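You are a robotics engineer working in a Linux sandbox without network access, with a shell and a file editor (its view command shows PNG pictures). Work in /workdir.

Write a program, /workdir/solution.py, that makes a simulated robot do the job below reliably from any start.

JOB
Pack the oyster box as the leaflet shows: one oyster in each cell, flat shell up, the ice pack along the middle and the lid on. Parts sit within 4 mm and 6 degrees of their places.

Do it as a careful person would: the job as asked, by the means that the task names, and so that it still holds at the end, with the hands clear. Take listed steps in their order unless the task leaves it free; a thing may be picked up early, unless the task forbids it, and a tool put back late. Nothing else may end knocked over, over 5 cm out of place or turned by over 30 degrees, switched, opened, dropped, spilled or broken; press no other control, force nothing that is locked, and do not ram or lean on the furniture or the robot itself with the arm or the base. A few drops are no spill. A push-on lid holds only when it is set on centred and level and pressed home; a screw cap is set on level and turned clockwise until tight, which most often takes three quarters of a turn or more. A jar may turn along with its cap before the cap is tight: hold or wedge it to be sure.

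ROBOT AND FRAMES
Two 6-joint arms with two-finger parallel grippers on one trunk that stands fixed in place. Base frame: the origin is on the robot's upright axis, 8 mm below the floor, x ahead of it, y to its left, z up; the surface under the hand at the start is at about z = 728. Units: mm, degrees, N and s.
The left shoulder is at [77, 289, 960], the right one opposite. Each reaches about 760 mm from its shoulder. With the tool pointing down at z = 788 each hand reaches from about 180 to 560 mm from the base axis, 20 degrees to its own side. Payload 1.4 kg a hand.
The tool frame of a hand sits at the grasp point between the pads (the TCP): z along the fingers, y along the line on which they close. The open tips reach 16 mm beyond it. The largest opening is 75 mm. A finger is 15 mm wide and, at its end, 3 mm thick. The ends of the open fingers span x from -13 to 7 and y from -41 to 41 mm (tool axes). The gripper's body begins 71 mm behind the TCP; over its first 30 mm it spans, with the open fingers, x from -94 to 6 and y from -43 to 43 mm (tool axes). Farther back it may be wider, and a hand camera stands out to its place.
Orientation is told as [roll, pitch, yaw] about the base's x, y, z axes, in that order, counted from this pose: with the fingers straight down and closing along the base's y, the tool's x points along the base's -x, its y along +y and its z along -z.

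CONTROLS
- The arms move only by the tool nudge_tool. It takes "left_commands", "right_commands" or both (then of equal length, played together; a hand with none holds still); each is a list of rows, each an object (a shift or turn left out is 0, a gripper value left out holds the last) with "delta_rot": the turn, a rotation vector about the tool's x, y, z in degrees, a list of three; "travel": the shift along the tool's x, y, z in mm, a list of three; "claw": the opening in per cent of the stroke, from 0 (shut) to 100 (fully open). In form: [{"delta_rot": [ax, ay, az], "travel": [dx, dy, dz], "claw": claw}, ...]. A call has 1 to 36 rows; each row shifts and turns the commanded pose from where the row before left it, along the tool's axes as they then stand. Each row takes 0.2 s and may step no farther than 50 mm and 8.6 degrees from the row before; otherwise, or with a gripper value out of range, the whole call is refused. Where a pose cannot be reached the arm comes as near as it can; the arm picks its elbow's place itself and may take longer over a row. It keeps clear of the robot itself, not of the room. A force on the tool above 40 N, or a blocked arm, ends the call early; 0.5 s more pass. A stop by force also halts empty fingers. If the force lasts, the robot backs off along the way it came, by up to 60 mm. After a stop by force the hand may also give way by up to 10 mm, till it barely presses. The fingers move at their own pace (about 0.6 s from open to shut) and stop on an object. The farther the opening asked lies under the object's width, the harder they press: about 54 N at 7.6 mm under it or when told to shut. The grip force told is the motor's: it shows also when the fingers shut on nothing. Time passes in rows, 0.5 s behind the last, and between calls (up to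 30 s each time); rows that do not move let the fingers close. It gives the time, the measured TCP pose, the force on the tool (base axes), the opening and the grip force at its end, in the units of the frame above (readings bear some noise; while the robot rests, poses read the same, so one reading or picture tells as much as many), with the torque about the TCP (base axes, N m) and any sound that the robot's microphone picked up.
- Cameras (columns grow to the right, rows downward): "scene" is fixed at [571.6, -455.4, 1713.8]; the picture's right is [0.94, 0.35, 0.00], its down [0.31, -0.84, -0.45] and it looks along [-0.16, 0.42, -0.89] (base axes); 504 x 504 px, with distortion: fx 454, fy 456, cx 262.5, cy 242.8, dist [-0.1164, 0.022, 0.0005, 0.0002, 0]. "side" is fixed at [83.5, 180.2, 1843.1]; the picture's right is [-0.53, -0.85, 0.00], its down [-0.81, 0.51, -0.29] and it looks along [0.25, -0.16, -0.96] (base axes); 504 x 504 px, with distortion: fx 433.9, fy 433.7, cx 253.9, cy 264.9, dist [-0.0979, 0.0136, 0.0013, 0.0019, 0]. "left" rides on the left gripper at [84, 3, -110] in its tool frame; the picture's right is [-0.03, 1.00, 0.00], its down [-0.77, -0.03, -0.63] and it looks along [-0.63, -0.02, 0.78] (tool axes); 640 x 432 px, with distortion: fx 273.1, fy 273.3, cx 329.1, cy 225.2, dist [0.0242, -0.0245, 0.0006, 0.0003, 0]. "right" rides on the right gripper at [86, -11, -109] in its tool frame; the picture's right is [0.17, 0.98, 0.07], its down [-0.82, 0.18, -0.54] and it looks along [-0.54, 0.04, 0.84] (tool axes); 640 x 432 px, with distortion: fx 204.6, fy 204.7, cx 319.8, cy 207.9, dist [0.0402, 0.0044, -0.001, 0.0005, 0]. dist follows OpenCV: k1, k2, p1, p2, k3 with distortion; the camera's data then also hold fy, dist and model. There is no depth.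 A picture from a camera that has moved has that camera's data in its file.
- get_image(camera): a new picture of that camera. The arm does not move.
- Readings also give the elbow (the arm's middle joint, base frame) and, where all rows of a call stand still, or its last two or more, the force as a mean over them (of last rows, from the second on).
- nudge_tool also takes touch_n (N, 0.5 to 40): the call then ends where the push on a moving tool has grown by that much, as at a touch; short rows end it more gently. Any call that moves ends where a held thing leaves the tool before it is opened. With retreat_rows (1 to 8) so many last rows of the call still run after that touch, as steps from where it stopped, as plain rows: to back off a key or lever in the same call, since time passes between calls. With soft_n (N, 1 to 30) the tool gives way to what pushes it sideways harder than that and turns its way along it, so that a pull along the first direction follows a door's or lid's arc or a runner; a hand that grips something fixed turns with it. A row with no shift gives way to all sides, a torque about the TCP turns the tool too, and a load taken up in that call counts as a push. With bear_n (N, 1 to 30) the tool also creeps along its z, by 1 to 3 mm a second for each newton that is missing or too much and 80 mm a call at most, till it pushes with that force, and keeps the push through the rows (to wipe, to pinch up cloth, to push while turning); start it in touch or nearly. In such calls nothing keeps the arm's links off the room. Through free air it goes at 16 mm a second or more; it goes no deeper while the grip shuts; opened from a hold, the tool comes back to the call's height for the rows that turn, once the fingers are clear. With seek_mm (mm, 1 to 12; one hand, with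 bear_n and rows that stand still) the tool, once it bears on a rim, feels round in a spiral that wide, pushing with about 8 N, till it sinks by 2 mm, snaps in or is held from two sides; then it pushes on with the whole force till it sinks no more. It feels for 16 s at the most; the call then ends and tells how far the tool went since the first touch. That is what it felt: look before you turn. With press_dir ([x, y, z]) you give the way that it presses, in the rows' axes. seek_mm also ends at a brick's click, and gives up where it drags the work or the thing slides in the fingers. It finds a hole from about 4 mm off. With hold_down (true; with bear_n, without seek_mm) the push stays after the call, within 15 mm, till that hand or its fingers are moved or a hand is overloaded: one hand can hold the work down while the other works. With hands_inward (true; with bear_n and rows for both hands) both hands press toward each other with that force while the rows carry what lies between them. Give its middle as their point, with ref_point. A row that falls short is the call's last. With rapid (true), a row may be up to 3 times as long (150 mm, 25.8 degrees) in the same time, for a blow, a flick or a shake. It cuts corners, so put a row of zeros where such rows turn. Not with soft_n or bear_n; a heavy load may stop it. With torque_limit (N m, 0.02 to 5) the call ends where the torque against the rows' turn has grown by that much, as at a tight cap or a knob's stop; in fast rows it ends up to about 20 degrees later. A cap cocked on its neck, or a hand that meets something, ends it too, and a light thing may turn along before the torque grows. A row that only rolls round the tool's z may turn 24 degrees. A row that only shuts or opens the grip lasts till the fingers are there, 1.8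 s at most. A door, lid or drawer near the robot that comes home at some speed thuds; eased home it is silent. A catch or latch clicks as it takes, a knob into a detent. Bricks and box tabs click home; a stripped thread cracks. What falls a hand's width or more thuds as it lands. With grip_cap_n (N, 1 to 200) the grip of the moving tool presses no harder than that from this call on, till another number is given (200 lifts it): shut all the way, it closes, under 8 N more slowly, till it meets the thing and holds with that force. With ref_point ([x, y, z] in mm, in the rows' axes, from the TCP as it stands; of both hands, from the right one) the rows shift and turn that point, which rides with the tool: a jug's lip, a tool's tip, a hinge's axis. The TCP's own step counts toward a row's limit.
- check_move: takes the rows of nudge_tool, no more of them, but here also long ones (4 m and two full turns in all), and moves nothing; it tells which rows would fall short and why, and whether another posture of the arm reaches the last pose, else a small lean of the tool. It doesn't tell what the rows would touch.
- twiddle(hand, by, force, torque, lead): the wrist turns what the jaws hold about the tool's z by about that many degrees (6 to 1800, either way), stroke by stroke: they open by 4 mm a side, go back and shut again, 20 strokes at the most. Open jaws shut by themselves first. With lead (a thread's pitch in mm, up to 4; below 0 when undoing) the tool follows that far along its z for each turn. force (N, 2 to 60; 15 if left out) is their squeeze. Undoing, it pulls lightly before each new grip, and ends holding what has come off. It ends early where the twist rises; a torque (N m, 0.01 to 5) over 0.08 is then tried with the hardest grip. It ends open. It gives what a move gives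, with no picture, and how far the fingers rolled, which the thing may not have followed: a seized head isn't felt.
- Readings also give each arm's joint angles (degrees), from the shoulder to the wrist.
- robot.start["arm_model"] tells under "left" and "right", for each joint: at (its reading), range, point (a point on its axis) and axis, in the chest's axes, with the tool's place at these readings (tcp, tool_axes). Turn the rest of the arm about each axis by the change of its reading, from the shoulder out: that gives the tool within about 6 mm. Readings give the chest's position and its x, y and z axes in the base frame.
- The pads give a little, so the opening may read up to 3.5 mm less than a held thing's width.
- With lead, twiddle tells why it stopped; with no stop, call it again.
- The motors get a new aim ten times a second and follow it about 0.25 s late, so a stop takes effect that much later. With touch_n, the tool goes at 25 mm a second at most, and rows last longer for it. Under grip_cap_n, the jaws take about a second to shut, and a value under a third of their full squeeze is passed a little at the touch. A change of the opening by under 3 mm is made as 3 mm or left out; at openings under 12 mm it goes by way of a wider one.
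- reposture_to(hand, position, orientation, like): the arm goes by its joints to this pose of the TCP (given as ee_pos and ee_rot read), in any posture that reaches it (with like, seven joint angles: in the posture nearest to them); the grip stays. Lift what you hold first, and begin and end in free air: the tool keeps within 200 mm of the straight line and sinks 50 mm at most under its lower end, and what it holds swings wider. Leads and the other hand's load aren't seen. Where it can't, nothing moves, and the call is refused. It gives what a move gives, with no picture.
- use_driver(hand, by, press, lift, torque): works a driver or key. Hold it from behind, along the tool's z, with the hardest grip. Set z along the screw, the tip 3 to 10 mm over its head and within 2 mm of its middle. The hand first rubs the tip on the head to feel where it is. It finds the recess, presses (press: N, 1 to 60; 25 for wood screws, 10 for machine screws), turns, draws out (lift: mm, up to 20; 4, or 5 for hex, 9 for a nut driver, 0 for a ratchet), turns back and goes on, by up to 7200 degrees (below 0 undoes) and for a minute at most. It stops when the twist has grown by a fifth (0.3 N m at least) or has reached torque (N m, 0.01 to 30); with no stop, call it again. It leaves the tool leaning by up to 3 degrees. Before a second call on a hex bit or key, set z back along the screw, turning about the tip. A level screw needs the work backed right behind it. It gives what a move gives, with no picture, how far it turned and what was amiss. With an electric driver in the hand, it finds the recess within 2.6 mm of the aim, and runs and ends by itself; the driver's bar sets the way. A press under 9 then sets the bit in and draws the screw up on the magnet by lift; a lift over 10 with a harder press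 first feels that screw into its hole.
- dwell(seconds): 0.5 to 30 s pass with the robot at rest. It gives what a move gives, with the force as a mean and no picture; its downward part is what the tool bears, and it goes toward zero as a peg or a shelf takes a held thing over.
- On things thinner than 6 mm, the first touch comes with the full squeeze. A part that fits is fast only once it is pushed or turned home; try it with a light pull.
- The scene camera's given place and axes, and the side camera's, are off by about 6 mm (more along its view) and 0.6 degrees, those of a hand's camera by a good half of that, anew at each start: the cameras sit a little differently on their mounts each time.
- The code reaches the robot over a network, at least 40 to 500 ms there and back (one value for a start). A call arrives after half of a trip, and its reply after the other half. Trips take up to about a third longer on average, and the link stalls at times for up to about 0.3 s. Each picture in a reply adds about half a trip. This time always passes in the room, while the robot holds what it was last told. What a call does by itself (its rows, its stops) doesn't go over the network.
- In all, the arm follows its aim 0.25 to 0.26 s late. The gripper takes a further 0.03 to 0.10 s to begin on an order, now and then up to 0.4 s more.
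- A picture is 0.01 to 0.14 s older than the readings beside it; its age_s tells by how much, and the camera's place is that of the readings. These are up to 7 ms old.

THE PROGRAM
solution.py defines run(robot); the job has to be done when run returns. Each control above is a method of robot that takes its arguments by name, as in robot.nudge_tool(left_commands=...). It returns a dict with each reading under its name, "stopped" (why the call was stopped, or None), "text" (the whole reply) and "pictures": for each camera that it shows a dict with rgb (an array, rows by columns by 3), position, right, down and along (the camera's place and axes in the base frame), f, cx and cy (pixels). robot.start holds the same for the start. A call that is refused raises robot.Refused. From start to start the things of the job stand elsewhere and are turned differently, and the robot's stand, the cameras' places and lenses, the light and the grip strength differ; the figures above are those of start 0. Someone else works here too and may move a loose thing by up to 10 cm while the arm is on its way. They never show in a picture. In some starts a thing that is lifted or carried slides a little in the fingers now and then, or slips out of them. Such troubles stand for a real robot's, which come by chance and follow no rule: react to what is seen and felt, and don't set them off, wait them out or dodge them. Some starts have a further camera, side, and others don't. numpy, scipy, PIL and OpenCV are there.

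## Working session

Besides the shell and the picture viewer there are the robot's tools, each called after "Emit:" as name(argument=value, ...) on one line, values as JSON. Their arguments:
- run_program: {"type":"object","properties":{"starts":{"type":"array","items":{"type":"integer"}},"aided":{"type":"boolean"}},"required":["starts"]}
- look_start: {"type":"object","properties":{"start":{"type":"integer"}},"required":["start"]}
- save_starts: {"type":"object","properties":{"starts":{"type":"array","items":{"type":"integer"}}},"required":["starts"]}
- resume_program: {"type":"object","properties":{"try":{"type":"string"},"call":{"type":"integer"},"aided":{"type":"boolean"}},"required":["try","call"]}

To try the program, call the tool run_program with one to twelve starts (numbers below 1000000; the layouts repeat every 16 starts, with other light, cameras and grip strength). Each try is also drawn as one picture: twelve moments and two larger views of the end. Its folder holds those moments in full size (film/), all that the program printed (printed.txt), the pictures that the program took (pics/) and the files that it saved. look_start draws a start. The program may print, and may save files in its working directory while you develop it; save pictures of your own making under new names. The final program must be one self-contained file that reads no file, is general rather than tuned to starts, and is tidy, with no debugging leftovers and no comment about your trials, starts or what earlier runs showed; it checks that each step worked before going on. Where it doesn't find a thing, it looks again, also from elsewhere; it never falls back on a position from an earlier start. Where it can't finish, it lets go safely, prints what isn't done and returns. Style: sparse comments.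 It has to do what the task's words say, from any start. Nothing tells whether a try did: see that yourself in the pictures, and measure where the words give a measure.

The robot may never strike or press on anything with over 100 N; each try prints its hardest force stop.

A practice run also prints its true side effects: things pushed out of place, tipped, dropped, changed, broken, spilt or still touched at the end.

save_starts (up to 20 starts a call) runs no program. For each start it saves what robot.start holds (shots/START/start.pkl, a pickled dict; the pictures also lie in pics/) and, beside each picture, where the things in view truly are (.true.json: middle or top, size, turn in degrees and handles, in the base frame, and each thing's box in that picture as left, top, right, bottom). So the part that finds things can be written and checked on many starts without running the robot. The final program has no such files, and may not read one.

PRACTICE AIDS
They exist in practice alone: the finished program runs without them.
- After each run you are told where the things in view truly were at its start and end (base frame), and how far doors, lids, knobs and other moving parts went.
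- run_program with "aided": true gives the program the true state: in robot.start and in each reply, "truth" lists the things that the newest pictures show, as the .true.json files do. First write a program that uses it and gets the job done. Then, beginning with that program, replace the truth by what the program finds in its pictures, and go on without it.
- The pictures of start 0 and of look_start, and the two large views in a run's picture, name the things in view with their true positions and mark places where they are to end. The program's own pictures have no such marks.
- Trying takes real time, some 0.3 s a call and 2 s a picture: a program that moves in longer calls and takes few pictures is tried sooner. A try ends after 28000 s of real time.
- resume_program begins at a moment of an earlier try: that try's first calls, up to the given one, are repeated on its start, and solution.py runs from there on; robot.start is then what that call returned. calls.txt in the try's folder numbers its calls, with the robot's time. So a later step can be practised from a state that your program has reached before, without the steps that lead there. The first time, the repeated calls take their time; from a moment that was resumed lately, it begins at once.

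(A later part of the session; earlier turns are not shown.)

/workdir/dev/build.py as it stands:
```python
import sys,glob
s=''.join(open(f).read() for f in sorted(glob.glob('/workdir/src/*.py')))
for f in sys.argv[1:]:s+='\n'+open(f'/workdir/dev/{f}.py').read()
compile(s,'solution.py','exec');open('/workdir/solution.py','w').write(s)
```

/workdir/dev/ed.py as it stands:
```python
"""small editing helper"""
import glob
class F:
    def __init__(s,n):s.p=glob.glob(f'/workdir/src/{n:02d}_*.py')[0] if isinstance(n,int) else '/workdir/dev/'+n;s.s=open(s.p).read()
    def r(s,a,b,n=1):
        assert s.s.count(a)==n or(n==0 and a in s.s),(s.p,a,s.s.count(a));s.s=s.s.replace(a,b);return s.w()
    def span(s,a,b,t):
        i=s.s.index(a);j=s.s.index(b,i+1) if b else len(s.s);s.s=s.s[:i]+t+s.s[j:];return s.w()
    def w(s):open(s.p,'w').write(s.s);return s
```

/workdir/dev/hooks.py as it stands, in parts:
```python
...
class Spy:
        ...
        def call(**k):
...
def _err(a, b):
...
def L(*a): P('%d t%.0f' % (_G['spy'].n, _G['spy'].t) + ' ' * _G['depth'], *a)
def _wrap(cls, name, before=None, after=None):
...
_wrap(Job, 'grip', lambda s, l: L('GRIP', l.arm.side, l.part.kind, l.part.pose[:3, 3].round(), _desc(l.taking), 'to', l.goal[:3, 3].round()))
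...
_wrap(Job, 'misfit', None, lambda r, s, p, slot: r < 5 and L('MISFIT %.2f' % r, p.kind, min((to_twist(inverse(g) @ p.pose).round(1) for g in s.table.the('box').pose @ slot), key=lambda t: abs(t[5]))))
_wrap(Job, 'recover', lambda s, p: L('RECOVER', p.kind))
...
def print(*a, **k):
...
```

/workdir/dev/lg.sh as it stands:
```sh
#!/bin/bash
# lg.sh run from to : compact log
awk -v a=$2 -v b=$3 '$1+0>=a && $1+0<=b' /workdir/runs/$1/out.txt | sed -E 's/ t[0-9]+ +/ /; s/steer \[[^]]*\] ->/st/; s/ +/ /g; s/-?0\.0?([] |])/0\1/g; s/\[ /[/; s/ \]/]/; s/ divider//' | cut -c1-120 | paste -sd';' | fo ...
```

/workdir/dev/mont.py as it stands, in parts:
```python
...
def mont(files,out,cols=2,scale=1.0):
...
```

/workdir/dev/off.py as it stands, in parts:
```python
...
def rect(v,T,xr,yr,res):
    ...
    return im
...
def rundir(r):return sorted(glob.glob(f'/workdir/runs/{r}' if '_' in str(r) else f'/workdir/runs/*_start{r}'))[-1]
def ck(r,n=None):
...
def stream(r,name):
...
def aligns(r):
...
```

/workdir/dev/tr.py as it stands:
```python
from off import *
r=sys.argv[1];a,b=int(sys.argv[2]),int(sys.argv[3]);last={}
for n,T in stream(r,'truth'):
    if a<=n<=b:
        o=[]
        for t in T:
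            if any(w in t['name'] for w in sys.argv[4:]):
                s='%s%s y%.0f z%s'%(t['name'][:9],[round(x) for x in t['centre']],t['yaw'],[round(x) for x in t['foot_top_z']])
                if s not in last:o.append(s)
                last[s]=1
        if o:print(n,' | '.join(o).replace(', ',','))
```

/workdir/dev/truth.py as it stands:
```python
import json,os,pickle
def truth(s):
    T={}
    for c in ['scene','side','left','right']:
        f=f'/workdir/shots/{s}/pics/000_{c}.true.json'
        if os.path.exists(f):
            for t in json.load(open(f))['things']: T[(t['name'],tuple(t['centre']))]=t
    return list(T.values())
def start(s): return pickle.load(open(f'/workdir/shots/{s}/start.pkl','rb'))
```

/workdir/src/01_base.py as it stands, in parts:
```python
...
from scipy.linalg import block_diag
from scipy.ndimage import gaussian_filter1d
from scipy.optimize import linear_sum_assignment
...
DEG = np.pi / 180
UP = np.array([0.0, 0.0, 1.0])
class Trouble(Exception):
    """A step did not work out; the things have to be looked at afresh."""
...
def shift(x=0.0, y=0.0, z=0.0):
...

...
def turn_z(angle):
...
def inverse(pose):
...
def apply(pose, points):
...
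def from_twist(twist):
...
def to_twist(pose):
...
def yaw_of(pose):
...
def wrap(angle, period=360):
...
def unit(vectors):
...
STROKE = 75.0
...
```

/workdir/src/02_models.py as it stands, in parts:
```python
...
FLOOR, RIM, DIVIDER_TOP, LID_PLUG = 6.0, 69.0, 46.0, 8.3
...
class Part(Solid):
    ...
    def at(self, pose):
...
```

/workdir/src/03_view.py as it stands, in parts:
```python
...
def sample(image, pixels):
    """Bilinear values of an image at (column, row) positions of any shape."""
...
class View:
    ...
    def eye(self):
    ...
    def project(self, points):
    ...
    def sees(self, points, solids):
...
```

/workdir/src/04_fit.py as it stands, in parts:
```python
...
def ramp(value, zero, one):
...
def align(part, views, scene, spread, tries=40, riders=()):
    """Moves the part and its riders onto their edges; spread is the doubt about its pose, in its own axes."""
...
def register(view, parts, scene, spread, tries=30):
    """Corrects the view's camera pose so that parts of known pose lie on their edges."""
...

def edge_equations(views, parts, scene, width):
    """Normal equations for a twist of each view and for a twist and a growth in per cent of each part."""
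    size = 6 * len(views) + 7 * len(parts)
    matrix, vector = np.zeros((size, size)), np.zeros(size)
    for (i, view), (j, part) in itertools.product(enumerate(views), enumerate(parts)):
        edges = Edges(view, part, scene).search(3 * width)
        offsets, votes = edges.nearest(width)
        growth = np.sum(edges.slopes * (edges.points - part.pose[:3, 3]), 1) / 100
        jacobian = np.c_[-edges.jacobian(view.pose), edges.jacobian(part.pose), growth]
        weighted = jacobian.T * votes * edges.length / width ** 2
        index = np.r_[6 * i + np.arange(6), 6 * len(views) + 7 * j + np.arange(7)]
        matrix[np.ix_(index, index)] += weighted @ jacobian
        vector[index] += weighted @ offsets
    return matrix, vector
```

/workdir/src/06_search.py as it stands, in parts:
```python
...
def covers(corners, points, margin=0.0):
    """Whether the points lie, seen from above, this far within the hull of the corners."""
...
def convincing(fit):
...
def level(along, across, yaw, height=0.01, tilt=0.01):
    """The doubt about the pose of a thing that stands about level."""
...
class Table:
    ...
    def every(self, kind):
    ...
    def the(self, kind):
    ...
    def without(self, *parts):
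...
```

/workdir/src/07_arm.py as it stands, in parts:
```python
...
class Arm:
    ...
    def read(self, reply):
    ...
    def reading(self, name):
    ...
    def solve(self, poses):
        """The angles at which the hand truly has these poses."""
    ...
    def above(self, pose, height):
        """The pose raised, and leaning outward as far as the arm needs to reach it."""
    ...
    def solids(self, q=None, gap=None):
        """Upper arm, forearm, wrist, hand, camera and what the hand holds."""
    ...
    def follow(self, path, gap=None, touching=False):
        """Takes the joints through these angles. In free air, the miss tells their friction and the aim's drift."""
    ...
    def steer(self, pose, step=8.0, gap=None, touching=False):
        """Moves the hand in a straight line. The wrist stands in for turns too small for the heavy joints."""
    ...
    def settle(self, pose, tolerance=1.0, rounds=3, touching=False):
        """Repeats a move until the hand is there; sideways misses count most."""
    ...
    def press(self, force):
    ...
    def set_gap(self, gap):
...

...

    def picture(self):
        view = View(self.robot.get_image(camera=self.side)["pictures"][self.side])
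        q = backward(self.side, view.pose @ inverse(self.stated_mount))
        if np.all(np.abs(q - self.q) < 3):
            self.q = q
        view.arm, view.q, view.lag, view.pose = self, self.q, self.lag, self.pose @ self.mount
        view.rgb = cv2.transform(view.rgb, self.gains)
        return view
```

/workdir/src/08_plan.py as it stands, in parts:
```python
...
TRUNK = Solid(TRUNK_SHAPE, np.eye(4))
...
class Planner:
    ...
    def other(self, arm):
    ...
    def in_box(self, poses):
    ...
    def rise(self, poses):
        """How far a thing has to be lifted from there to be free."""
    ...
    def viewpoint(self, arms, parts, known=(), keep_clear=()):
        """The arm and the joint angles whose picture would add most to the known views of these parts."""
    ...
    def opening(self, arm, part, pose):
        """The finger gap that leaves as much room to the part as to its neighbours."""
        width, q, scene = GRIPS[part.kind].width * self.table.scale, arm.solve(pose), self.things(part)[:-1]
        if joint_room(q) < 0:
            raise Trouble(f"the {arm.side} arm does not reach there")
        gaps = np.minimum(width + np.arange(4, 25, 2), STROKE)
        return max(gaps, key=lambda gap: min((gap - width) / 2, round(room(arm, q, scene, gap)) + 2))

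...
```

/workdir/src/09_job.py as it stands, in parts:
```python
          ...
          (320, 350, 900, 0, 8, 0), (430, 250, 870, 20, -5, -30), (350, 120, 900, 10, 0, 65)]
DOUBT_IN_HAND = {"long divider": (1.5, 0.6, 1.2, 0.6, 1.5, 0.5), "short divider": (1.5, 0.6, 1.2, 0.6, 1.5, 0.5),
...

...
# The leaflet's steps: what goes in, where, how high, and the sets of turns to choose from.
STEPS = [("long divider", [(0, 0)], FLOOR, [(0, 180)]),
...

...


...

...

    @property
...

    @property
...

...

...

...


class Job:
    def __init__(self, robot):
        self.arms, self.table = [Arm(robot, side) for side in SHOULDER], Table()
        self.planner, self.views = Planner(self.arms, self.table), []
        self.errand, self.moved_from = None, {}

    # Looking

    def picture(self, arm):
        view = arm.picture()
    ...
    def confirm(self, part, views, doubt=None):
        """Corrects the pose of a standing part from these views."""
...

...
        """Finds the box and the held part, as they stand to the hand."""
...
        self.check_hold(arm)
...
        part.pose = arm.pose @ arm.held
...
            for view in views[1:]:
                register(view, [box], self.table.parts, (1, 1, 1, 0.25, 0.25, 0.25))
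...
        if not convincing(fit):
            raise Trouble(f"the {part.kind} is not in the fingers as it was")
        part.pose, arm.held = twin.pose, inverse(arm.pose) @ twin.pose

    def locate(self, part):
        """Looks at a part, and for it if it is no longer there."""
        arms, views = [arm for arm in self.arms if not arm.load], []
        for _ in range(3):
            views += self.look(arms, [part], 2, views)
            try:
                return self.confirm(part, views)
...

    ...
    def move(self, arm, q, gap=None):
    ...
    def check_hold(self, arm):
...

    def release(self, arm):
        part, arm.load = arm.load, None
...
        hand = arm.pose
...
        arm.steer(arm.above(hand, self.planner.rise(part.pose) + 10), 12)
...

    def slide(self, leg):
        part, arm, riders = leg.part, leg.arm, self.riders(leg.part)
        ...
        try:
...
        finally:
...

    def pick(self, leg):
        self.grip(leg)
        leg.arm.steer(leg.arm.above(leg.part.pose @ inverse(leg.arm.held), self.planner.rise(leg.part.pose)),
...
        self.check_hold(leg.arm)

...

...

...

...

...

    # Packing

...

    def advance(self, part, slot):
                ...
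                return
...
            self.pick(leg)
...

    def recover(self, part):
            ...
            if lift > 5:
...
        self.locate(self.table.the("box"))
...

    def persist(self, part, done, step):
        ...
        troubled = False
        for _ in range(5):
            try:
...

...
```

View /workdir/v/a.png

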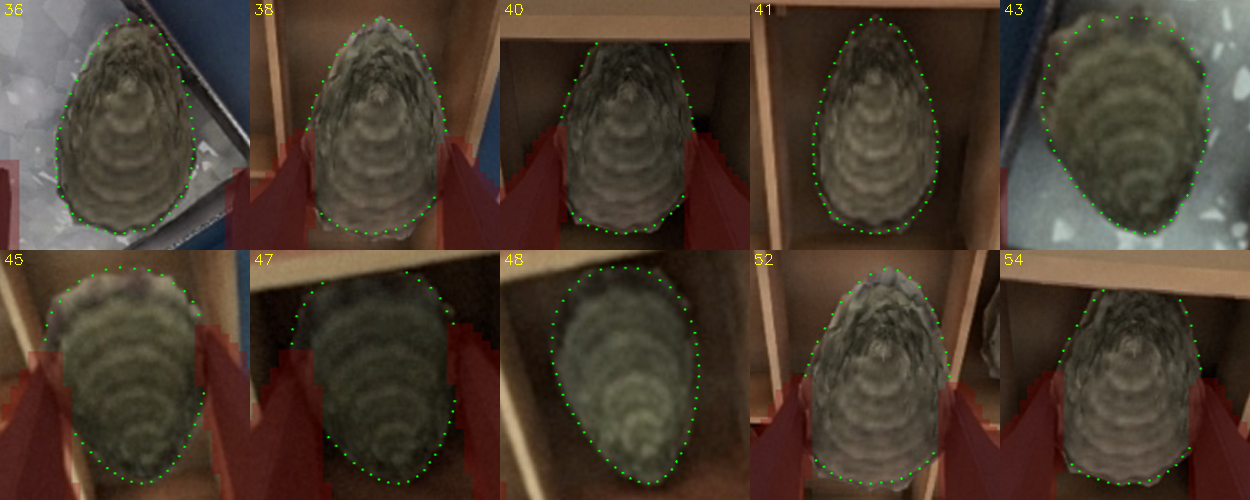

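```bash
cd /workdir/dev && grep -c "class Errand" ../src/09_job.py; python3 - <<'E'
from ed import F
f=F(7)
f.r('''    def picture(self):''','''    def open_to(self, gap):
        """Opens the fingers, but eases them again if they wedge themselves between two walls."""
        self.set_gap(gap)
        if self.gap < min(gap, STROKE) - 0.9:
            self.set_gap(min(gap - 3, self.gap - 1))

    def picture(self):''')
f=F(8)
f.r('np.minimum(width + np.arange(24, 5, -3), STROKE)','np.minimum(width + np.arange(4, 25, 2), STROKE)')
f=F(9)
f.r('''"oyster": (2.5, 1, 2.5, 4, 6, 5), "ice pack": (3, 1, 2.5, 1.5, 4, 1), "lid": (3, 1, 2, 1, 2.5, 1)}''',
'''"oyster": (1.5, 1, 0.6, 0.8, 0.8, 3), "ice pack": (2, 1, 1, 1, 1, 1), "lid": (2, 1, 1, 0.6, 1, 0.6)}''')
f.r('(3, 0.6, 3, 1, 2.5, 0.6)','(1.5, 0.6, 1.2, 0.6, 1.5, 0.5)',2)
f.r('''class Job:
''','''class Errand:
    """A held part on its way to a place, which is given in the frame of the anchor."""

    def __init__(self, leg, anchor):
        self.part, self.arm, self.anchor, self.watcher = leg.part, leg.arm, anchor, None
        self.place = inverse(anchor.pose) @ leg.goal

    @property
    def goal(self):
        return self.anchor.pose @ self.place

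    @property
    def height(self):
        return (self.arm.pose - self.hand(0))[2, 3]

    def hand(self, height, x=0.0, y=0.0, yaw=0.0, pitch=0.0):
        """The hand's pose that holds the part so far off its place."""
        return self.arm.above(self.goal @ from_twist((x, y, 0, 0, pitch, yaw)) @ inverse(self.arm.held), height)

    def wiggle(self, top, bottom, sway, count=30):
        """Lowers the part, swaying it in x, y and yaw, so that it finds its way in."""
        steps = np.arange(count + 1)
        sways = sway * np.sin(steps[:, None] * (1.05, 1.05, 0.63) + (1.57, 0, 0))
        sways *= ramp(np.minimum(steps, count - steps), 0, 3)[:, None]
        poses = [self.hand(height, *offset) for height, offset in zip(np.linspace(top, bottom, count + 1), sways)]
        self.arm.follow(self.arm.solve(np.array(poses)), touching=True)

    def expect_below(self, height):
        if self.height > height:
            raise Trouble(f"the {self.part.kind} caught on something")


class Job:
''')
f.span('    def inspect(','    def locate(','''    def inspect(self, errand):
        """Finds the box and the held part, as they stand to the hand."""
        part, arm, box = errand.part, errand.arm, self.table.the("box")
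        self.check_hold(arm)
        views = [self.picture(each) for each in (arm, errand.watcher) if each]
        part.pose = arm.pose @ arm.held
        if errand.anchor is box:
            self.confirm(box, views if part.kind == "lid" else views[:1])
            for view in views[1:]:
                register(view, [box], self.table.parts, (1, 1, 1, 0.25, 0.25, 0.25))
        (twin, fit), (slid, slid_fit) = [
            (twin, align(twin, views, self.table.without(part), doubt, tries))
            for twin, doubt, tries in ((copy(part), DOUBT_IN_HAND[part.kind], 30), (copy(part), DOUBT_SLID, 150))]
        if slid_fit.share > fit.share + 0.07:
            twin, fit = slid, slid_fit
        if not convincing(fit):
            raise Trouble(f"the {part.kind} is not in the fingers as it was")
        part.pose, arm.held = twin.pose, inverse(arm.pose) @ twin.pose

''')
f.r("# The leaflet's steps","DOUBT_SLID = (5, 0.7, 4, 0.7, 7, 0.7)\n# The leaflet's steps")
f.span('    def release(','    def slide(','''    def release(self, arm):
        part, arm.load = arm.load, None
        cramped = part.kind == "oyster" and self.planner.in_box(part.pose)
        arm.open_to(arm.gap + 4.5 if cramped else self.planner.opening(arm, part, arm.pose))
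        hand = arm.pose
        arm.steer(arm.above(drawn_back(hand), 0), 5, touching=cramped)
        arm.steer(arm.above(hand, self.planner.rise(part.pose) + 10), 12)
        arm.open_to(STROKE)

''')
f.r('''        back = 22 * unit(UP - hand[2, 1] * hand[:3, 1])
''','').r('shift(*back) @ hand','drawn_back(hand)',2)
f.r('''class Errand:''','''def drawn_back(hand):
    """The pose from which the open fingers come straight down round a thing."""
    return shift(*22 * unit(UP - hand[2, 1] * hand[:3, 1])) @ hand


class Errand:''')
f.r('arm.steer(leg.goal @ inverse(arm.held), 5)','arm.steer(leg.goal @ inverse(arm.held), 5, touching=True)')
f.r('self.planner.rise(leg.part.pose)))','self.planner.rise(leg.part.pose)),\n                      touching=True)')
f.span('    def put(','    # Packing','''    def slot_in(self, errand):
        """Dips one end of a divider into the box and leans it on the wall, so that the other end clears the rim."""
        part, arm, scale = errand.part, errand.arm, self.table.scale
        rim, dip = (RIM - FLOOR) * scale, 8 / part.shape.high[0] / DEG
        arm.settle(errand.hand(rim + 12, -5, pitch=dip), 2)
        arm.steer(errand.hand(rim, -5, pitch=dip), 4)
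        for pose in errand.hand(rim, 4, pitch=dip), errand.hand(rim - 15, 4):
            arm.steer(pose, 3, touching=True)
        self.expect_level(errand)
        arm.settle(errand.hand(43 * scale), 1.5, 2, touching=True)
        errand.wiggle(41 * scale, 24 * scale, (0, 2, 0.8))
        self.expect_level(errand)
        errand.wiggle(24 * scale, -2, (0, 1, 0.4), 14)
        arm.press(-8 * UP)
        errand.expect_below(4)

    def expect_level(self, errand):
        self.inspect(errand)
        if abs(errand.part.pose[2, 0]) > 2.5 * DEG:
            raise Trouble(f"one end of the {errand.part.kind} caught on something")

    def press_on(self, errand):
        arm, plug = errand.arm, LID_PLUG * self.table.scale
        arm.steer(errand.hand(plug + 5), 4)
        self.inspect(errand)
        arm.settle(errand.hand(plug + 4), 1, 5)
        errand.wiggle(plug + 2, -4, (2, 2, 0.5))
        arm.press(-28 * UP)
        errand.expect_below(4)

    def lay_down(self, errand):
        arm = errand.arm
        arm.steer(errand.hand(self.planner.rise(errand.goal) - 9))
        arm.steer(errand.hand(14), 6)
        errand.expect_below(20)
        self.inspect(errand)
        arm.settle(errand.hand(12), 1.3)
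        arm.steer(errand.hand(-0.5), 3, touching=True)
        errand.expect_below(7)

    def put(self, errand):
        part, arm, box = errand.part, errand.arm, self.table.the("box")
        self.move(arm, arm.solve(errand.hand(self.planner.rise(errand.goal))))
        if part.kind not in ("oyster", "ice pack"):
            part.pose = arm.pose @ arm.held
            errand.watcher, q = self.planner.viewpoint([self.planner.other(arm)], [part, box], [self.picture(arm)],
                                                       arm.solids(arm.solve(errand.hand(0))))
            self.move(errand.watcher, q, STROKE)
        self.inspect(errand)
        (self.press_on if part.kind == "lid" else self.slot_in if errand.watcher else self.lay_down)(errand)
        pose = errand.goal if errand.watcher else arm.pose @ arm.held
        part.pose = shift(*pose[:2, 3], errand.goal[2, 3]) @ turn_z(yaw_of(pose))
        self.release(arm)
        views = [self.picture(each) for each in (arm, errand.watcher) if each]
        if errand.anchor is box:
            self.confirm(box, views)
            for view in views:
                register(view, [box], self.table.parts, (1, 1, 1, 0.25, 0.25, 0.25))
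        self.confirm(part, views, level(0.5 if "divider" in part.kind else 3, 3, 120 / part.shape.radius, 0.5, 0.5))

''')
f.r('''            anchor = box if self.planner.in_box(leg.goal) else TRUNK
            self.errand = leg.arm, anchor, inverse(anchor.pose) @ leg.goal
''','''            self.errand = Errand(leg, box if self.planner.in_box(leg.goal) else TRUNK)
''').r('self.put(*self.errand)','self.put(self.errand)')
f.r('''                if not arm.load:
                    arm.set_gap(arm.gap + 12)
                arm.steer(arm.above(arm.pose, lift))''','''                if not arm.load and arm.reading("gripper_force") > 5:
                    arm.open_to(arm.gap + 5)
                arm.steer(arm.above(arm.pose, lift), 5, touching=True)''')
f.r('for _ in range(10):','for _ in range(5):')
h=F('hooks.py')
h.span("_wrap(Job, 'put'","_wrap(Job, 'misfit'","""_wrap(Job, 'put', lambda s, e: L('PUT', e.part.kind))
_wrap(Errand, 'expect_below', lambda s, h: L('height %.1f' % s.height))
_wrap(Errand, 'wiggle', None, lambda r, s, t, b, *a: L('wiggled', _err(s.arm.pose, s.hand(b))))
""")
E
python3 build.py hooks x_1 && echo ok
```

```text
0
ok
```

Emit:
run_program(starts=[40,41,32,35], aided=true)

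```text
start 40: the program ran to its end; ended at 673 s after 296 calls; force stops 0; side effects: none; picture: runs/016_start40/film.png
truly, at the start (base frame, mm): oyster box middle [367.0, 100.0, 744.0], turned 11.0 degrees; long divider middle [460.0, 364.0, 738.0], turned -83.0 degrees; short divider middle [492.0, 383.0, 738.0], turned 96.0 degrees; short divider middle [525.0, 387.0, 738.0], turned 96.0 degrees; cupped oyster middle [443.0, -87.0, 734.0], turned -125.0 degrees; cupped oyster middle [427.0, -189.0, 734.0], turned -68.0 degrees; cupped oyster middle [469.0, -256.0, 734.0], turned -50.0 degrees; cupped oyster middle [324.0, -105.0, 734.0], turned -51.0 degrees; cupped oyster middle [322.0, -185.0, 734.0], turned 103.0 degrees; cupped oyster middle [321.0, -298.0, 734.0], turned 84.0 degrees; ice pack middle [556.0, -108.0, 720.0], turned -78.0 degrees; box lid middle [286.0, 390.0, 725.0], turned -83.0 degrees; ice pan middle [387.0, -194.0, 721.0], turned -82.0 degrees; divider block middle [492.0, 383.0, 721.0], turned -84.0 degrees; leaflet middle [713.0, 129.0, 836.0], turned -90.0 degrees
truly, at the end (base frame, mm): oyster box middle [371.0, 102.0, 744.0], turned 14.0 degrees; long divider middle [371.0, 102.0, 735.0], turned -166.0 degrees; short divider middle [333.0, 93.0, 735.0], turned -76.0 degrees; short divider middle [408.0, 112.0, 735.0], turned -76.0 degrees; cupped oyster middle [443.0, -87.0, 734.0], turned -125.0 degrees; cupped oyster middle [306.0, 38.0, 728.0], turned 14.0 degrees; cupped oyster middle [469.0, -256.0, 734.0], turned -50.0 degrees; cupped oyster middle [457.0, 74.0, 728.0], turned 17.0 degrees; cupped oyster middle [322.0, -185.0, 734.0], turned 103.0 degrees; cupped oyster middle [321.0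, -298.0, 734.0], turned 84.0 degrees; ice pack middle [556.0, -108.0, 720.0], turned -78.0 degrees; box lid middle [286.0, 390.0, 725.0], turned -83.0 degrees; divider block middle [496.0, 383.0, 721.0], turned -82.0 degrees; ice pan middle [387.0, -194.0, 721.0], turned -82.0 degrees

start 41: the program ran to its end; ended at 1224 s after 498 calls; force stops 0; side effects: none; picture: runs/016_start41/film.png
truly, at the start (base frame, mm): oyster box middle [326.0, 128.0, 745.0], turned -178.0 degrees; long divider middle [408.0, 474.0, 739.0], turned -68.0 degrees; short divider middle [440.0, 487.0, 739.0], turned 112.0 degrees; short divider middle [472.0, 500.0, 739.0], turned 112.0 degrees; cupped oyster middle [358.0, -93.0, 734.0], turned 72.0 degrees; cupped oyster middle [355.0, -183.0, 734.0], turned 14.0 degrees; cupped oyster middle [362.0, -269.0, 734.0], turned -97.0 degrees; cupped oyster middle [218.0, -121.0, 734.0], turned -101.0 degrees; cupped oyster middle [197.0, -209.0, 734.0], turned 110.0 degrees; cupped oyster middle [210.0, -290.0, 734.0], turned 77.0 degrees; ice pack middle [470.0, -206.0, 721.0], turned -93.0 degrees; box lid middle [252.0, 387.0, 727.0], turned -84.0 degrees; ice pan middle [279.0, -191.0, 721.0], turned -90.0 degrees; leaflet middle [617.0, 122.0, 836.0], turned -89.0 degrees; divider block middle [440.0, 487.0, 722.0], turned -68.0 degrees
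truly, at the end (base frame, mm): oyster box middle [323.0, 135.0, 745.0], turned -177.0 degrees; long divider middle [323.0, 135.0, 736.0], turned -177.0 degrees; short divider middle [283.0, 134.0, 736.0], turned -87.0 degrees; short divider middle [362.0, 137.0, 736.0], turned -87.0 degrees; cupped oyster middle [242.0, 179.0, 730.0], turned -3.0 degrees; cupped oyster middle [245.0, 82.0, 730.0], turned 4.0 degrees; cupped oyster middle [324.0, 84.0, 730.0], turned 1.0 degrees; ice pack middle [322.0, 135.0, 764.0], turned -177.0 degrees; box lid middle [324.0, 135.0, 785.0], turned -177.0 degrees; divider block middle [444.0, 489.0, 722.0], turned -69.0 degrees; yellow gift tin middle [299.0, -729.0, 723.0], turned -56.0 degrees; ice pan middle [279.0, -191.0, 721.0], turned -90.0 degrees
Trying again: the box is not where it was.
Trying again: there is no free way for the left arm.

start 32: the program ran to its end; ended at 1122 s after 386 calls; force stops 0; side effects: none; picture: runs/016_start32/film.png
truly, at the start (base frame, mm): oyster box middle [394.0, 88.0, 763.0], turned 166.0 degrees; long divider middle [554.0, 348.0, 757.0], turned -101.0 degrees; short divider middle [590.0, 341.0, 757.0], turned 79.0 degrees; short divider middle [625.0, 334.0, 757.0], turned 79.0 degrees; cupped oyster middle [371.0, -134.0, 752.0], turned 101.0 degrees; cupped oyster middle [352.0, -214.0, 752.0], turned 51.0 degrees; cupped oyster middle [311.0, -285.0, 752.0], turned 19.0 degrees; cupped oyster middle [283.0, -98.0, 752.0], turned 19.0 degrees; cupped oyster middle [249.0, -181.0, 752.0], turned 19.0 degrees; cupped oyster middle [227.0, -263.0, 752.0], turned -131.0 degrees; ice pack middle [560.0, -279.0, 737.0], turned 97.0 degrees; box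 lid middle [406.0, 375.0, 743.0], turned -104.0 degrees; ice pan middle [302.0, -196.0, 738.0], turned -110.0 degrees; divider block middle [590.0, 341.0, 739.0], turned -101.0 degrees
truly, at the end (base frame, mm): oyster box middle [396.0, 89.0, 763.0], turned 166.0 degrees; long divider middle [395.0, 89.0, 754.0], turned 166.0 degrees; short divider middle [355.0, 99.0, 754.0], turned 76.0 degrees; short divider middle [436.0, 79.0, 754.0], turned 76.0 degrees; cupped oyster middle [464.0, 16.0, 747.0], turned 166.0 degrees; cupped oyster middle [384.0, 36.0, 747.0], turned 170.0 degrees; cupped oyster middle [301.0, 55.0, 747.0], turned 165.0 degrees; cupped oyster middle [410.0, 138.0, 747.0], turned 166.0 degrees; cupped oyster middle [258.0, -130.0, 752.0], turned 31.0 degrees; cupped oyster middle [227.0, -263.0, 752.0], turned -131.0 degrees; ice pack middle [560.0, -279.0, 737.0], turned 97.0 degrees; box lid middle [406.0, 375.0, 743.0], turned -104.0 degrees; ice pan middle [302.0, -196.0, 738.0], turned -110.0 degrees; divider block middle [593.0, 341.0, 739.0], turned -102.0 degrees; yellow gift tin middle [187.0, -786.0, 739.0], turned -13.0 degrees
Trying again: the oyster is not where it was.
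Trying again: the left arm was stopped: stopped in row 12 (left hand): the held thing left the tool; the commanded pose is now the measured one.
Trying again: the oyster is not where it was.
Trying again: the oyster was not found.
Trying again: the oyster was not found.
Trying again: the oyster was not found.

start 35: the program ran to its end; ended at 650 s after 250 calls; force stops 0; side effects: ob cross0 is still touched; picture: runs/016_start35/film.png
truly, at the start (base frame, mm): oyster box middle [343.0, 253.0, 746.0], turned -168.0 degrees; long divider middle [375.0, 563.0, 739.0], turned -84.0 degrees; short divider middle [410.0, 566.0, 739.0], turned 96.0 degrees; short divider middle [445.0, 570.0, 739.0], turned 96.0 degrees; cupped oyster middle [399.0, 33.0, 735.0], turned -57.0 degrees; cupped oyster middle [403.0, -29.0, 735.0], turned -80.0 degrees; cupped oyster middle [414.0, -124.0, 735.0], turned -100.0 degrees; cupped oyster middle [291.0, 24.0, 735.0], turned 146.0 degrees; cupped oyster middle [318.0, -83.0, 735.0], turned -72.0 degrees; cupped oyster middle [327.0, -149.0, 735.0], turned 134.0 degrees; ice pack middle [590.0, -35.0, 721.0], turned 111.0 degrees; box lid middle [215.0, 547.0, 727.0], turned -83.0 degrees; ice pan middle [360.0, -56.0, 721.0], turned -76.0 degrees; divider block middle [410.0, 566.0, 722.0], turned -84.0 degrees; leaflet middle [643.0, 342.0, 836.0], turned -79.0 degrees
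truly, at the end (base frame, mm): oyster box middle [344.0, 280.0, 746.0], turned -167.0 degrees; long divider middle [344.0, 280.0, 736.0], turned -167.0 degrees; short divider middle [304.0, 466.0, 971.0], turned 33.0 degrees; short divider middle [383.0, 289.0, 736.0], turned -77.0 degrees; cupped oyster middle [399.0, 33.0, 735.0], turned -57.0 degrees; cupped oyster middle [403.0, -29.0, 735.0], turned -80.0 degrees; cupped oyster middle [414.0, -124.0, 735.0], turned -100.0 degrees; cupped oyster middle [291.0, 24.0, 735.0], turned 146.0 degrees; cupped oyster middle [318.0, -83.0, 735.0], turned -72.0 degrees; cupped oyster middle [327.0, -149.0, 735.0], turned 134.0 degrees; ice pack middle [590.0, -35.0, 721.0], turned 111.0 degrees; box lid middle [215.0, 547.0, 727.0], turned -83.0 degrees; divider block middle [412.0, 567.0, 722.0], turned -84.0 degrees; yellow gift tin middle [483.0, -639.0, 723.0], turned 37.0 degrees; leaflet middle [643.0, 342.0, 836.0], turned -79.0 degrees
Trying again: the box is not where it was.
Trying again: the box is not where it was.
Trying again: the box is not where it was.
Trying again: the box is not where it was.
Trying again: the box is not where it was.
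```

```bash
cd /workdir/dev && tail -12 ../runs/016_start40/out.txt | cut -c1-140 | grep -v '\^\^'; grep -h "MISFIT" ../runs/016_start{41,32}/out.txt | sed -E 's/ +/ /g' | cut -d' ' -f4- | paste -sd';'; grep -h "TEXT\|SAY" ../runs/016_start{41,32}/out.txt | cut -c1-150 | head -12; grep -h "height" ../runs/016_start*/out.txt | awk '{print $NF}' | paste -sd' '; ./lg.sh 016_start41 470 499
```

```text
    for step in STEPS:job.pack(*step)
  File "solution.py", line 1744, in pack
    self.persist(part, lambda: self.misfit(part, slot) < 0.75, lambda: self.advance(part, slot))
  File "solution.py", line 1778, in g
    try: r = f(*a, **k)
  File "solution.py", line 1725, in persist
    raise troubled or Trouble(f"the {part.kind} does not come to lie in its place")
sol_dev.Trouble: the oyster does not come to lie in its place

0.27 long divider [-0.1 -0. -1.1 0.1 0.4 -0.1];0.10 short divider [ 0.1 -0.3 -0.3 -0.2 -0.3 0.1];0.25 short divider [ 0.1 -0.1 -1. 0.1 0. -0. ];1.19 oyster [-2.6 4. -0.1 0. 0. 1.1];0.45 oyster [-0.1 -0.3 -0.1 0.1 -0. 2.7];1.21 oyster [-4.6 -1.6 -0.1 0.1 0. 1.4];0.44 oyster [ 1.2 -1.3 0.2 0.1 -0.1 -0.1];1.00 oyster [-3.9 -0.9 0.2 -0.2 0.1 1.4];0.51 oyster [ 1.4 -1.5 0.2 -0.1 0. -0.7];0.46 oyster [-1.4 -1.1 0.5 -0.1 -0.3 -0.3];0.35 oyster [ 0.2 0.6 -0.4 0. -0.2 -2.1];0.44 oyster [-1.7 -0.1 0. -0. -0.1 0.5];0.33 ice pack [-0.9 0.1 -1. -0. -0.2 0.4];0.41 lid [ 1.6 -0. 0.1 0.4 -0.1 0. ];0.12 long divider [-0.2 -0.2 -0.4 0. -0.1 -0.1];0.25 short divider [-0. -0.1 -1. 0.3 -0. 0.2];0.15 short divider [-0. -0.1 -0.6 0.4 -0. -0. ];0.94 oyster [ 3.4 -1.5 0.3 -0. -0.2 0. ];0.29 oyster [ 0.1 -1.1 -0.1 0. -0.1 -0.1];0.49 oyster [-1.7 -1. 0. 0. 0.1 0.3];0.56 oyster [-1.5 -1.7 0. -0. -0.1 0.8];0.23 oyster [ 0.3 0.3 -0.1 -0. 0.2 -1.4]
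441 t1077  SAY Trying again: the box is not where it was.
470 t1145  SAY Trying again: there is no free way for the left arm.
214 t563  SAY Trying again: the oyster is not where it was.
300 t779    TEXT stopped in row 12 (left hand): the held thing left the tool; the commanded pose is now the measured one
301 t780  SAY Trying again: the left arm was stopped: stopped in row 12 (left hand): the held thing left the tool; the commanded pose is now the measu
317 t841  SAY Trying again: the oyster is not where it was.
338 t922  SAY Trying again: the oyster was not found.
360 t1014  SAY Trying again: the oyster was not found.
384 t1112  SAY Trying again: the oyster was not found.
0.4 -1.7 -0.1 14.0 2.6 14.0 0.6 13.5 0.1 14.6 2.4 11.7 0.6 -1.8 -1.3 -2.0 -1.6 -0.4 14.3 -1.8 11.9 -0.3 12.3 1.6 13.1 0.5 12.4 1.8 11.8 1.0 -1.1 -2.3 -1.3 13.8 2.4 13.9 0.7 13.4 0.0 10.7 2.0 12.5 0.0 14.6 0.7 14.3 0.2 13.5 -0.8 12.9 0.7 14.1 0.1 13.9 -0.9 15.0 -0.1 13.1 2.3 -0.2
470 st [1.6 0.1 -0.1|-0.2 -0.2 -0.2];470 PUT lid;470 SAY Trying again: there is no free way for the left arm.;470 RECOVER lid;471 st [0.5 0.2 -11.1|0.2 -0.3 0.1];475 align#165 box 0.87 693 [-1.4 -0.8 0 0 0 -0.2];475 LOCATED box [320 135. 715.];475 PUT lid;481 align#166 box 0.99 321 [1.1 -0.3 0 0 0 0.1];481 align#167 lid 0.96 325 [0 -0.8 -1. -1.3 -1.1 -0.2];481 align#168 lid 0.96 325 [0 -0.8 -1. -1.3 -1.1 -0.2];482 st [1.7 0.7 -0.7|-0.3 0.1 0.1];484 align#169 box 0.99 318 [0 0 0 0 0 0];484 align#170 lid 0.93 316 [-1.1 -0.3 0.1 0.4 0.1 0];484 align#171 lid 0.93 316 [-1.1 -0.3 0.1 0.3 0.1 0];485 st [-0.7 0.9 0.8|0.2 0.4 0];486 st [2.2 -0.4 -0.1|-0.1 -0.2 -0.2];487 st [0.2 0 0.6|0.2 0.2 0.1];488 wiggled [0.3 -0.2 4.1|-0.3 -0.1 0.2];490 press [0 0 -28.] moved [-1.1 -1.2 -0.2|0 0.1 -0.3];490 height -0.2;491 gap 38.8 -> 38.8 F 0;492 st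 [0.9 1.2 1.0|0 0.2 0.2];493 st [-1.7 1.3 1.5|-0.4 0 0];494 gap 75.0 -> 74.5 F 0;496 align#172 box 0.99 222 [0.1 0.8 0 0 0 0];496 align#173 lid 0.95 351 [1.6 0 0.1 0.3 -0.2 0];496 MISFIT 0.41 lid [1.6 0 0.1 0.4 -0.1 0];496 checkpoint
```

```bash
cd /workdir/dev && grep -h "align.*box\|SAY\|GRIP" ../runs/016_start35/out.txt | sed -E 's/ +/ /g' | tail -22 | cut -c1-90 | head -12
```

```text
159 t424 align#35 box 0.60 164 [-0.7 0.3 -0. -0. -0. -0.3]
159 t424 SAY Trying again: the box is not where it was.
164 t439 align#36 box 0.92 573 [ 0.5 -0.9 0. -0. 0. -0.1]
171 t457 align#37 box 0.94 206 [-0.9 2.2 -0. -0. -0. 0. ]
177 t467 align#40 box 0.80 199 [ 0.4 0.1 0. -0. -0. -0.6]
181 t476 align#43 box 0.67 163 [ 0.1 0.2 -0. -0. 0. 0.2]
181 t476 SAY Trying again: the box is not where it was.
186 t489 align#44 box 0.95 700 [-1.3 -2.5 -0. 0. -0. 0.5]
193 t509 align#45 box 0.92 205 [ 1.6 1.4 -0. -0. -0. -0.4]
199 t518 align#48 box 0.92 199 [ 0.3 1.1 -0. -0. 0. -0. ]
203 t528 align#51 box 0.69 161 [-0.3 0.1 -0. -0. -0. 0.1]
203 t528 SAY Trying again: the box is not where it was.
```

```bash
cd /workdir/dev && export OMP_NUM_THREADS=1 OPENBLAS_NUM_THREADS=1; cat ../runs/016_start*/texts.txt | tr '|' '\n' | grep -v "^ *\(left\|right\)[_ ][a-z_ ']*:\|^ chest\|^[0-9]" | sed -E 's/[0-9.]+/N/g' | sort | uniq -c | sort -rn | head -6 | cut -c1-170; ./lg.sh 016_start40 202 253 | sed -E 's/\|[^]]*\]/]/g'; python3 tr.py 016_start40 200 296 oyster | tail -n +2
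```

```text
      1  stopped in row N (left hand): the held thing left the tool; the commanded pose is now the measured one
202 st [0 1.5 -0.2];202 PUT oyster;204 align#52 box 0.95 158 [0 1.8 0 0 0 0.2];204 align#53 oyster 0.91 46 [0.1 -0.3 -0.2 0.1 0.2 0.5];204 align#54 oyster 0.93 48 [-2.1 -0.1 0.8 0.1 -3.4 0.1];205 st [0.3 -1.5 0.4];206 st [-1.9 0.2 -2.1];206 height 11.9;207 align#55 box 0.93 107 [0.8 0.4 0 0 0 0.1];207 align#56 oyster 0.92 44 [2.4 -0.4 0.1 0.1 0.5 2.5];207 align#57 oyster 0.92 47 [-2.7 0 3.6 -0.1 -5. 0.1];208 st [1.8 1.2 0.2];209 st [0.4 0.2 -0.5];210 st [0.1 -0.4 0.2];210 height -0.3;211 gap 51.7 -> 52.0 F 0;212 st [2.8 0.5 1.4];213 st [0 -0.4 3.8];214 gap 75.0 -> 75.2 F 0;215 align#58 box 0.93 184 [1.5 -1.2 0 0 0 0];215 align#59 oyster 0.92 47 [-5. -1.9 0.1 0.1 -0.2 -0.7];215 MISFIT 1.20 oyster [-4.3 -2.2 0.1 0.1 -0.1 -0.7];215 GRIP left oyster [450 77. 719.] x-8 p0 r4 to [453. 73. 719.];217 align#60 oyster 0.93 46 [0.2 1.2 0 0 0 -0.2];218 st [2.1 -1.0 1.1];219 align#61 oyster 0.87 56 [2. -0.1 0 0 0 -1.3];220 st [0.3 -0.9 1.3];221 gap 0 -> 46.8 F 55;222 st [-0.4 0.8 -2.6];222 PUT oyster;224 align#62 box 0.92 150 [0.4 0.9 0 0 0 0.1];224 align#63 oyster 0.90 50 [-2.7 0.3 0 -0.1 -0.5 -2.6];224 align#64 oyster 0.95 49 [-3.7 -0.2 0.1 0 -1.2 0.1];225 st [1.7 -0.9 0.4];226 st [-2.3 -0.6 -1.7];226 height 12.3;227 align#65 box 0.90 110 [0.5 -0.3 0 0 0 0];227 align#66 oyster 0.94 48 [0.6 -0.2 0.4 0.2 0 -1.9];227 align#67 oyster 0.96 48 [-0.4 -0.1 2.5 0 -1.8 0.3];228 st [1.6 0.2 2.4];229 st [-1.0 0.3 1.9];230 st [0.5 -0.3 2.3];231 st [-0.4 0.9 2.1];231 height 1.6;232 gap 51.3 -> 51.6 F 0;233 st [0.2 1.8 -1.6];234 st [0.2 -0.8 1.4];235 gap 75.0 -> 74.8 F 0;236 align#68 box 0.91 187 [0.7 -0.9 0 0 0 0.1];236 align#69 oyster 0.96 50 [-1.2 -2.3 0.1 0 -0.1 0.4];236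 MISFIT 0.87 oyster [-2.3 -2.6 0.1 0 0 0.4];236 GRIP left oyster [452. 75. 719.] x-8 p0 r4 to [455. 74. 719.];238 align#70 oyster 0.95 48 [1.5 0.1 0 0 0 1.3];239 st [1.1 0.3 -0.2];240 align#71 oyster 0.92 59 [2.5 0.7 0 0 0 0.6];241 st [0.4 1.0 0.1];242 st [0.5 0.9 1.0];243 gap 0 -> 46.8 F 54;244 st [0 1.7 -2.5];244 PUT oyster;246 align#72 box 0.95 153 [0.4 -0.1 0 0 0 0.1];246 align#73 oyster 0.92 47 [-2.9 0.8 -0.1 -0.3 -0.4 -1.4];246 align#74 oyster 0.95 49 [-4.6 0.5 1. 0.1 -1.4 0.3];247 st [-0.6 0.9 -2.3];248 st [-1.2 2.0 -0.9];248 height 13.1;249 align#75 box 0.91 105 [-0.1 0.1 0 0 0 0];249 align#76 oyster 0.93 47 [0.7 -0.2 0.2 0 -0.3 -2.2];249 align#77 oyster 0.94 46 [1.3 0 0.9 -0.1 -2.1 0];250 st [-0.7 0.7 -0.5];251 st [-0.1 1.2 1.0];251 height 0.5;252 gap 51.3 -> 51.6 F 0;253 st [0.6 0.2 -1.0]
207 cupped oy[448,73,742] y10 z[729,755]
215 oyster bo[368,105,744] y11 z[711,776] | cupped oy[301,43,728] y12 z[716,741] | cupped oy[451,76,728] y9 z[716,741]
224 cupped oy[451,73,800] y11 z[787,813]
227 cupped oy[451,71,741] y13 z[728,754]
236 oyster bo[369,104,744] y12 z[711,776] | cupped oy[302,43,728] y12 z[716,741] | cupped oy[454,72,728] y15 z[716,741]
246 cupped oy[454,74,798] y13 z[785,811]
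249 cupped oy[454,74,741] y15 z[728,755]
256 oyster bo[371,102,744] y13 z[711,776] | cupped oy[305,39,728] y13 z[716,741] | cupped oy[457,74,728] y19 z[716,741]
266 cupped oy[459,71,800] y16 z[788,813]
269 cupped oy[457,71,740] y15 z[726,753]
276 oyster bo[371,102,744] y14 z[711,776] | cupped oy[456,73,728] y18 z[716,741]
286 cupped oy[305,38,728] y13 z[716,741] | cupped oy[457,74,798] y15 z[784,811]
289 cupped oy[456,73,740] y17 z[727,754]
295 cupped oy[306,38,728] y14 z[716,741] | cupped oy[457,74,728] y17 z[716,741]
```

```bash
cd /workdir/dev && export OMP_NUM_THREADS=1 OPENBLAS_NUM_THREADS=1; python3 - <<'E'
from ed import F
F(1).r('import gaussian_filter1d','import gaussian_filter, gaussian_filter1d')
F(4).r('''def edge_equations(''','''class Pattern:
    """The growth rings on an oyster's top. They tell its pose even where its outline is too dark to see."""

    def __init__(self, part, view, scene):
        shape = part.shape
        grid = np.dstack(np.meshgrid(*[np.arange(a, b, 1.2) for a, b in zip(shape.low[:2], shape.high)], indexing="ij"))
        roof = shape.planes[shape.planes[:, 2] > 0.1]
        self.points = np.dstack([grid, np.min(-(grid @ roof[:, :2].T + roof[:, 3]) / roof[:, 2], -1)])
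        self.known = covers(shape.corners, grid, 2.5)
        self.known = self.seen(view, part.pose, scene)
        self.marks = self.relief(view, part.pose[None], self.known)[0]

    def seen(self, view, pose, scene):
        seen = view.sees(apply(pose, self.points.reshape(-1, 3)), scene).reshape(self.known.shape)
        return self.known & (cv2.erode(seen.astype(np.uint8), np.ones((3, 3))) > 0)

    def relief(self, view, poses, mask):
        """The fine changes of brightness over the top, for each of these poses."""
        def blurred(values, width):
            return gaussian_filter(values * mask, (0, width, width)) / (gaussian_filter(1.0 * mask, width) + 1e-6)

        points = self.points @ poses[:, None, :3, :3].swapaxes(2, 3) + poses[:, None, None, :3, 3]
        brightness = np.log(sample(view.rgb.mean(2).astype(np.float32), view.project(points)) + 10)
        fine = blurred(brightness, 0.7) - blurred(brightness, 2.5)
        return mask * fine / np.sqrt(blurred(fine ** 2, 4) + 1e-4)

    def match(self, part, view, scene, spread):
        """Moves the part to where the rings agree best with the view; gives how well, up to 1."""
        random, pose = np.random.default_rng(0), part.pose
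        centre, scatter, best = np.zeros(6), np.eye(6), 0.0
        for count in (500, 200, 100, 100, 100, 100, 100):
            mask = self.seen(view, pose @ from_twist(centre * spread), scene)
            if mask.sum() < 300:
                return 0.0
            tries = random.multivariate_normal(centre, scatter, count)
            marks = self.relief(view, pose @ [from_twist(twist) for twist in tries * spread], mask)[:, mask]
            agreement = unit(marks) @ unit(self.marks[mask])
            elite = np.argsort(0.004 * np.sum(tries ** 2, 1) - agreement)[:12]
            centre, best = tries[elite].mean(0), agreement[elite[0]]
            scatter = np.cov(tries[elite].T) + 0.08 * scatter
        part.pose = pose @ from_twist(centre * spread)
        return best


def edge_equations(''')
E
cat > t_pat.py <<'E'
from off import *
import re
for r in sys.argv[1:]:
  log=open(rundir(r)+'/out.txt').read();call={int(b):int(a) for a,b in re.findall(r'(?m)^(\d+) t\d+ +align#(\d+)',log)}
  TR=dict(stream(r,'truth'));pat=None;last=None;E=[]
  for n,a,b,V,sc,sp in aligns(r):
    if b.kind!='oyster' or call[n]==last or len(V)>1:continue
    last=call[n];box=[p for p in sc if p.kind=='box'][0]
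    if not covers(box.corners,b.middle):
        if sp[2]<.1:pat=Pattern(b,V[0],sc)
        continue
    c=a.at(a.pose);t=time.time();m=pat.match(c,V[0],sc,(3,2,max(sp[2],.3),sp[3],sp[4],3))
    T=TR[call[n]];B=[x for x in T if x['name']=='oyster box'];O=[x for x in T if 'cupped' in x['name']]
    if not B or not O:continue
    O=min(O,key=lambda o:np.linalg.norm(o['centre']-b.middle));f=lambda x,w:shift(*x['centre'])@turn_z(x['yaw']+w)
    B=f(B[0],0);B=B@turn_z(180*round((yaw_of(box.pose)-yaw_of(B))/180));X=box.pose@inverse(B)@f(O,-90)
    e=[to_twist(inverse(X)@p.pose)[[0,1,5]] for p in(b,c)]
    if abs(e[0][:2]).max()<15:E.append([*e[0],*e[1],m])
  E=np.array(E);print(r,len(E),'edge rms',np.sqrt((E[:,:3]**2).mean(0)),'pattern rms',np.sqrt((E[:,3:6]**2).mean(0)),'mean',E[:,3:6].mean(0),'max',abs(E[:,3:6]).max(0),'ncc',np.percentile(E[:,6],[0,20,50]),'t %.1f'%(time.time()-t))
E
python3 t_pat.py 016_start40 016_start32 & python3 t_pat.py 016_start41; wait
```

```text
016_start41 33 edge rms [1.13 1.25 2.57] pattern rms [1.44 1.01 1.73] mean [-0.82  0.43 -0.4 ] max [3.62 3.31 3.41] ncc [0.67 0.81 0.85] t 0.6
016_start40 26 edge rms [1.71 0.7  2.61] pattern rms [0.93 0.57 0.59] mean [ 0.43 -0.06 -0.11] max [2.15 1.2  1.6 ] ncc [0.77 0.79 0.82] t 0.4
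016_start32 17 edge rms [1.75 1.08 1.92] pattern rms [1.05 0.94 1.33] mean [ 0.5  -0.38 -0.01] max [2.12 2.88 2.14] ncc [0.57 0.67 0.82] t 0.6
```

```bash
cd /workdir/dev && export OMP_NUM_THREADS=1 OPENBLAS_NUM_THREADS=1; cat > t_o3.py <<'E'
from off import *
import re
ims=[];D=[]
for r in ('016_start40','016_start41','016_start32','012_start40'):
  log=open(rundir(r)+'/out.txt').read();call={int(b):int(a) for a,b in re.findall(r'(?m)^(\d+) t\d+ +align#(\d+)',log)}
  TR=dict(stream(r,'truth'));j=ck(r);T0=TR[min(TR)];B=[x for T in TR.values() for x in T if x['name']=='oyster box'][0];dy=wrap(yaw_of(j.table.the('box').pose)-B['yaw'],180);o=[]
  def err(p,T):
    O=min([x for x in T if 'cupped' in x['name']],key=lambda o:np.linalg.norm(o['centre']-p.middle));return wrap(yaw_of(p.pose)-O['yaw']+90-dy)
  print(r,'survey',np.array([err(p,T0) for p in j.table.every('oyster')]).round(1),end=' ')
  for n,a,b,V,sc,sp in aligns(r):
    box=[p for p in sc if p.kind=='box']
    if b.kind=='oyster' and len(V)==1 and not covers(box[0].corners,b.middle) and sp[2]<.1 and call[n]<300:
        o.append(err(b,TR[call[n]]));D.append((b,V[0],sc,o[-1]))
        if len(o)%2==0:im=rect(V[0],b.pose@shift(z=21*b.scale)@np.diag([b.scale,b.scale,1,1]),(-48,48),(-32,32),.31);ims.append(cv2.convertScaleAbs(im,alpha=1.4))
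  print('close',np.array(o).round(1))
pickle.dump(D,open('/tmp/oy.pkl','wb'));mont(ims[:12],'/workdir/v/a.png',4)
E
python3 t_o3.py
```

```text
016_start40 survey [ 1.1 -1.1  2.7  2.6 -0.8 -1.1] close [-1.4 -1.9 -0.3 -0.5]
016_start41 survey [ 0.4 -0.4  1.8  1.2  1.8 -0.7] close [-0.3  0.   0.1 -1.6  1.   0.8 -0.6  2.3]
016_start32 survey [-0.4 -0.1  0.8 -0.1  0.7  1.2] close [-0.9 -1.4 -3.3  1.2  1.   0.1  1.4  0.2  2.2  0.5  0.8]
012_start40 survey [ 0.7 -1.1  2.2 -0.5 -0.9 -2. ] close [-1.3 -1.4 -0.5 -0.9  0.3  0.2]
```

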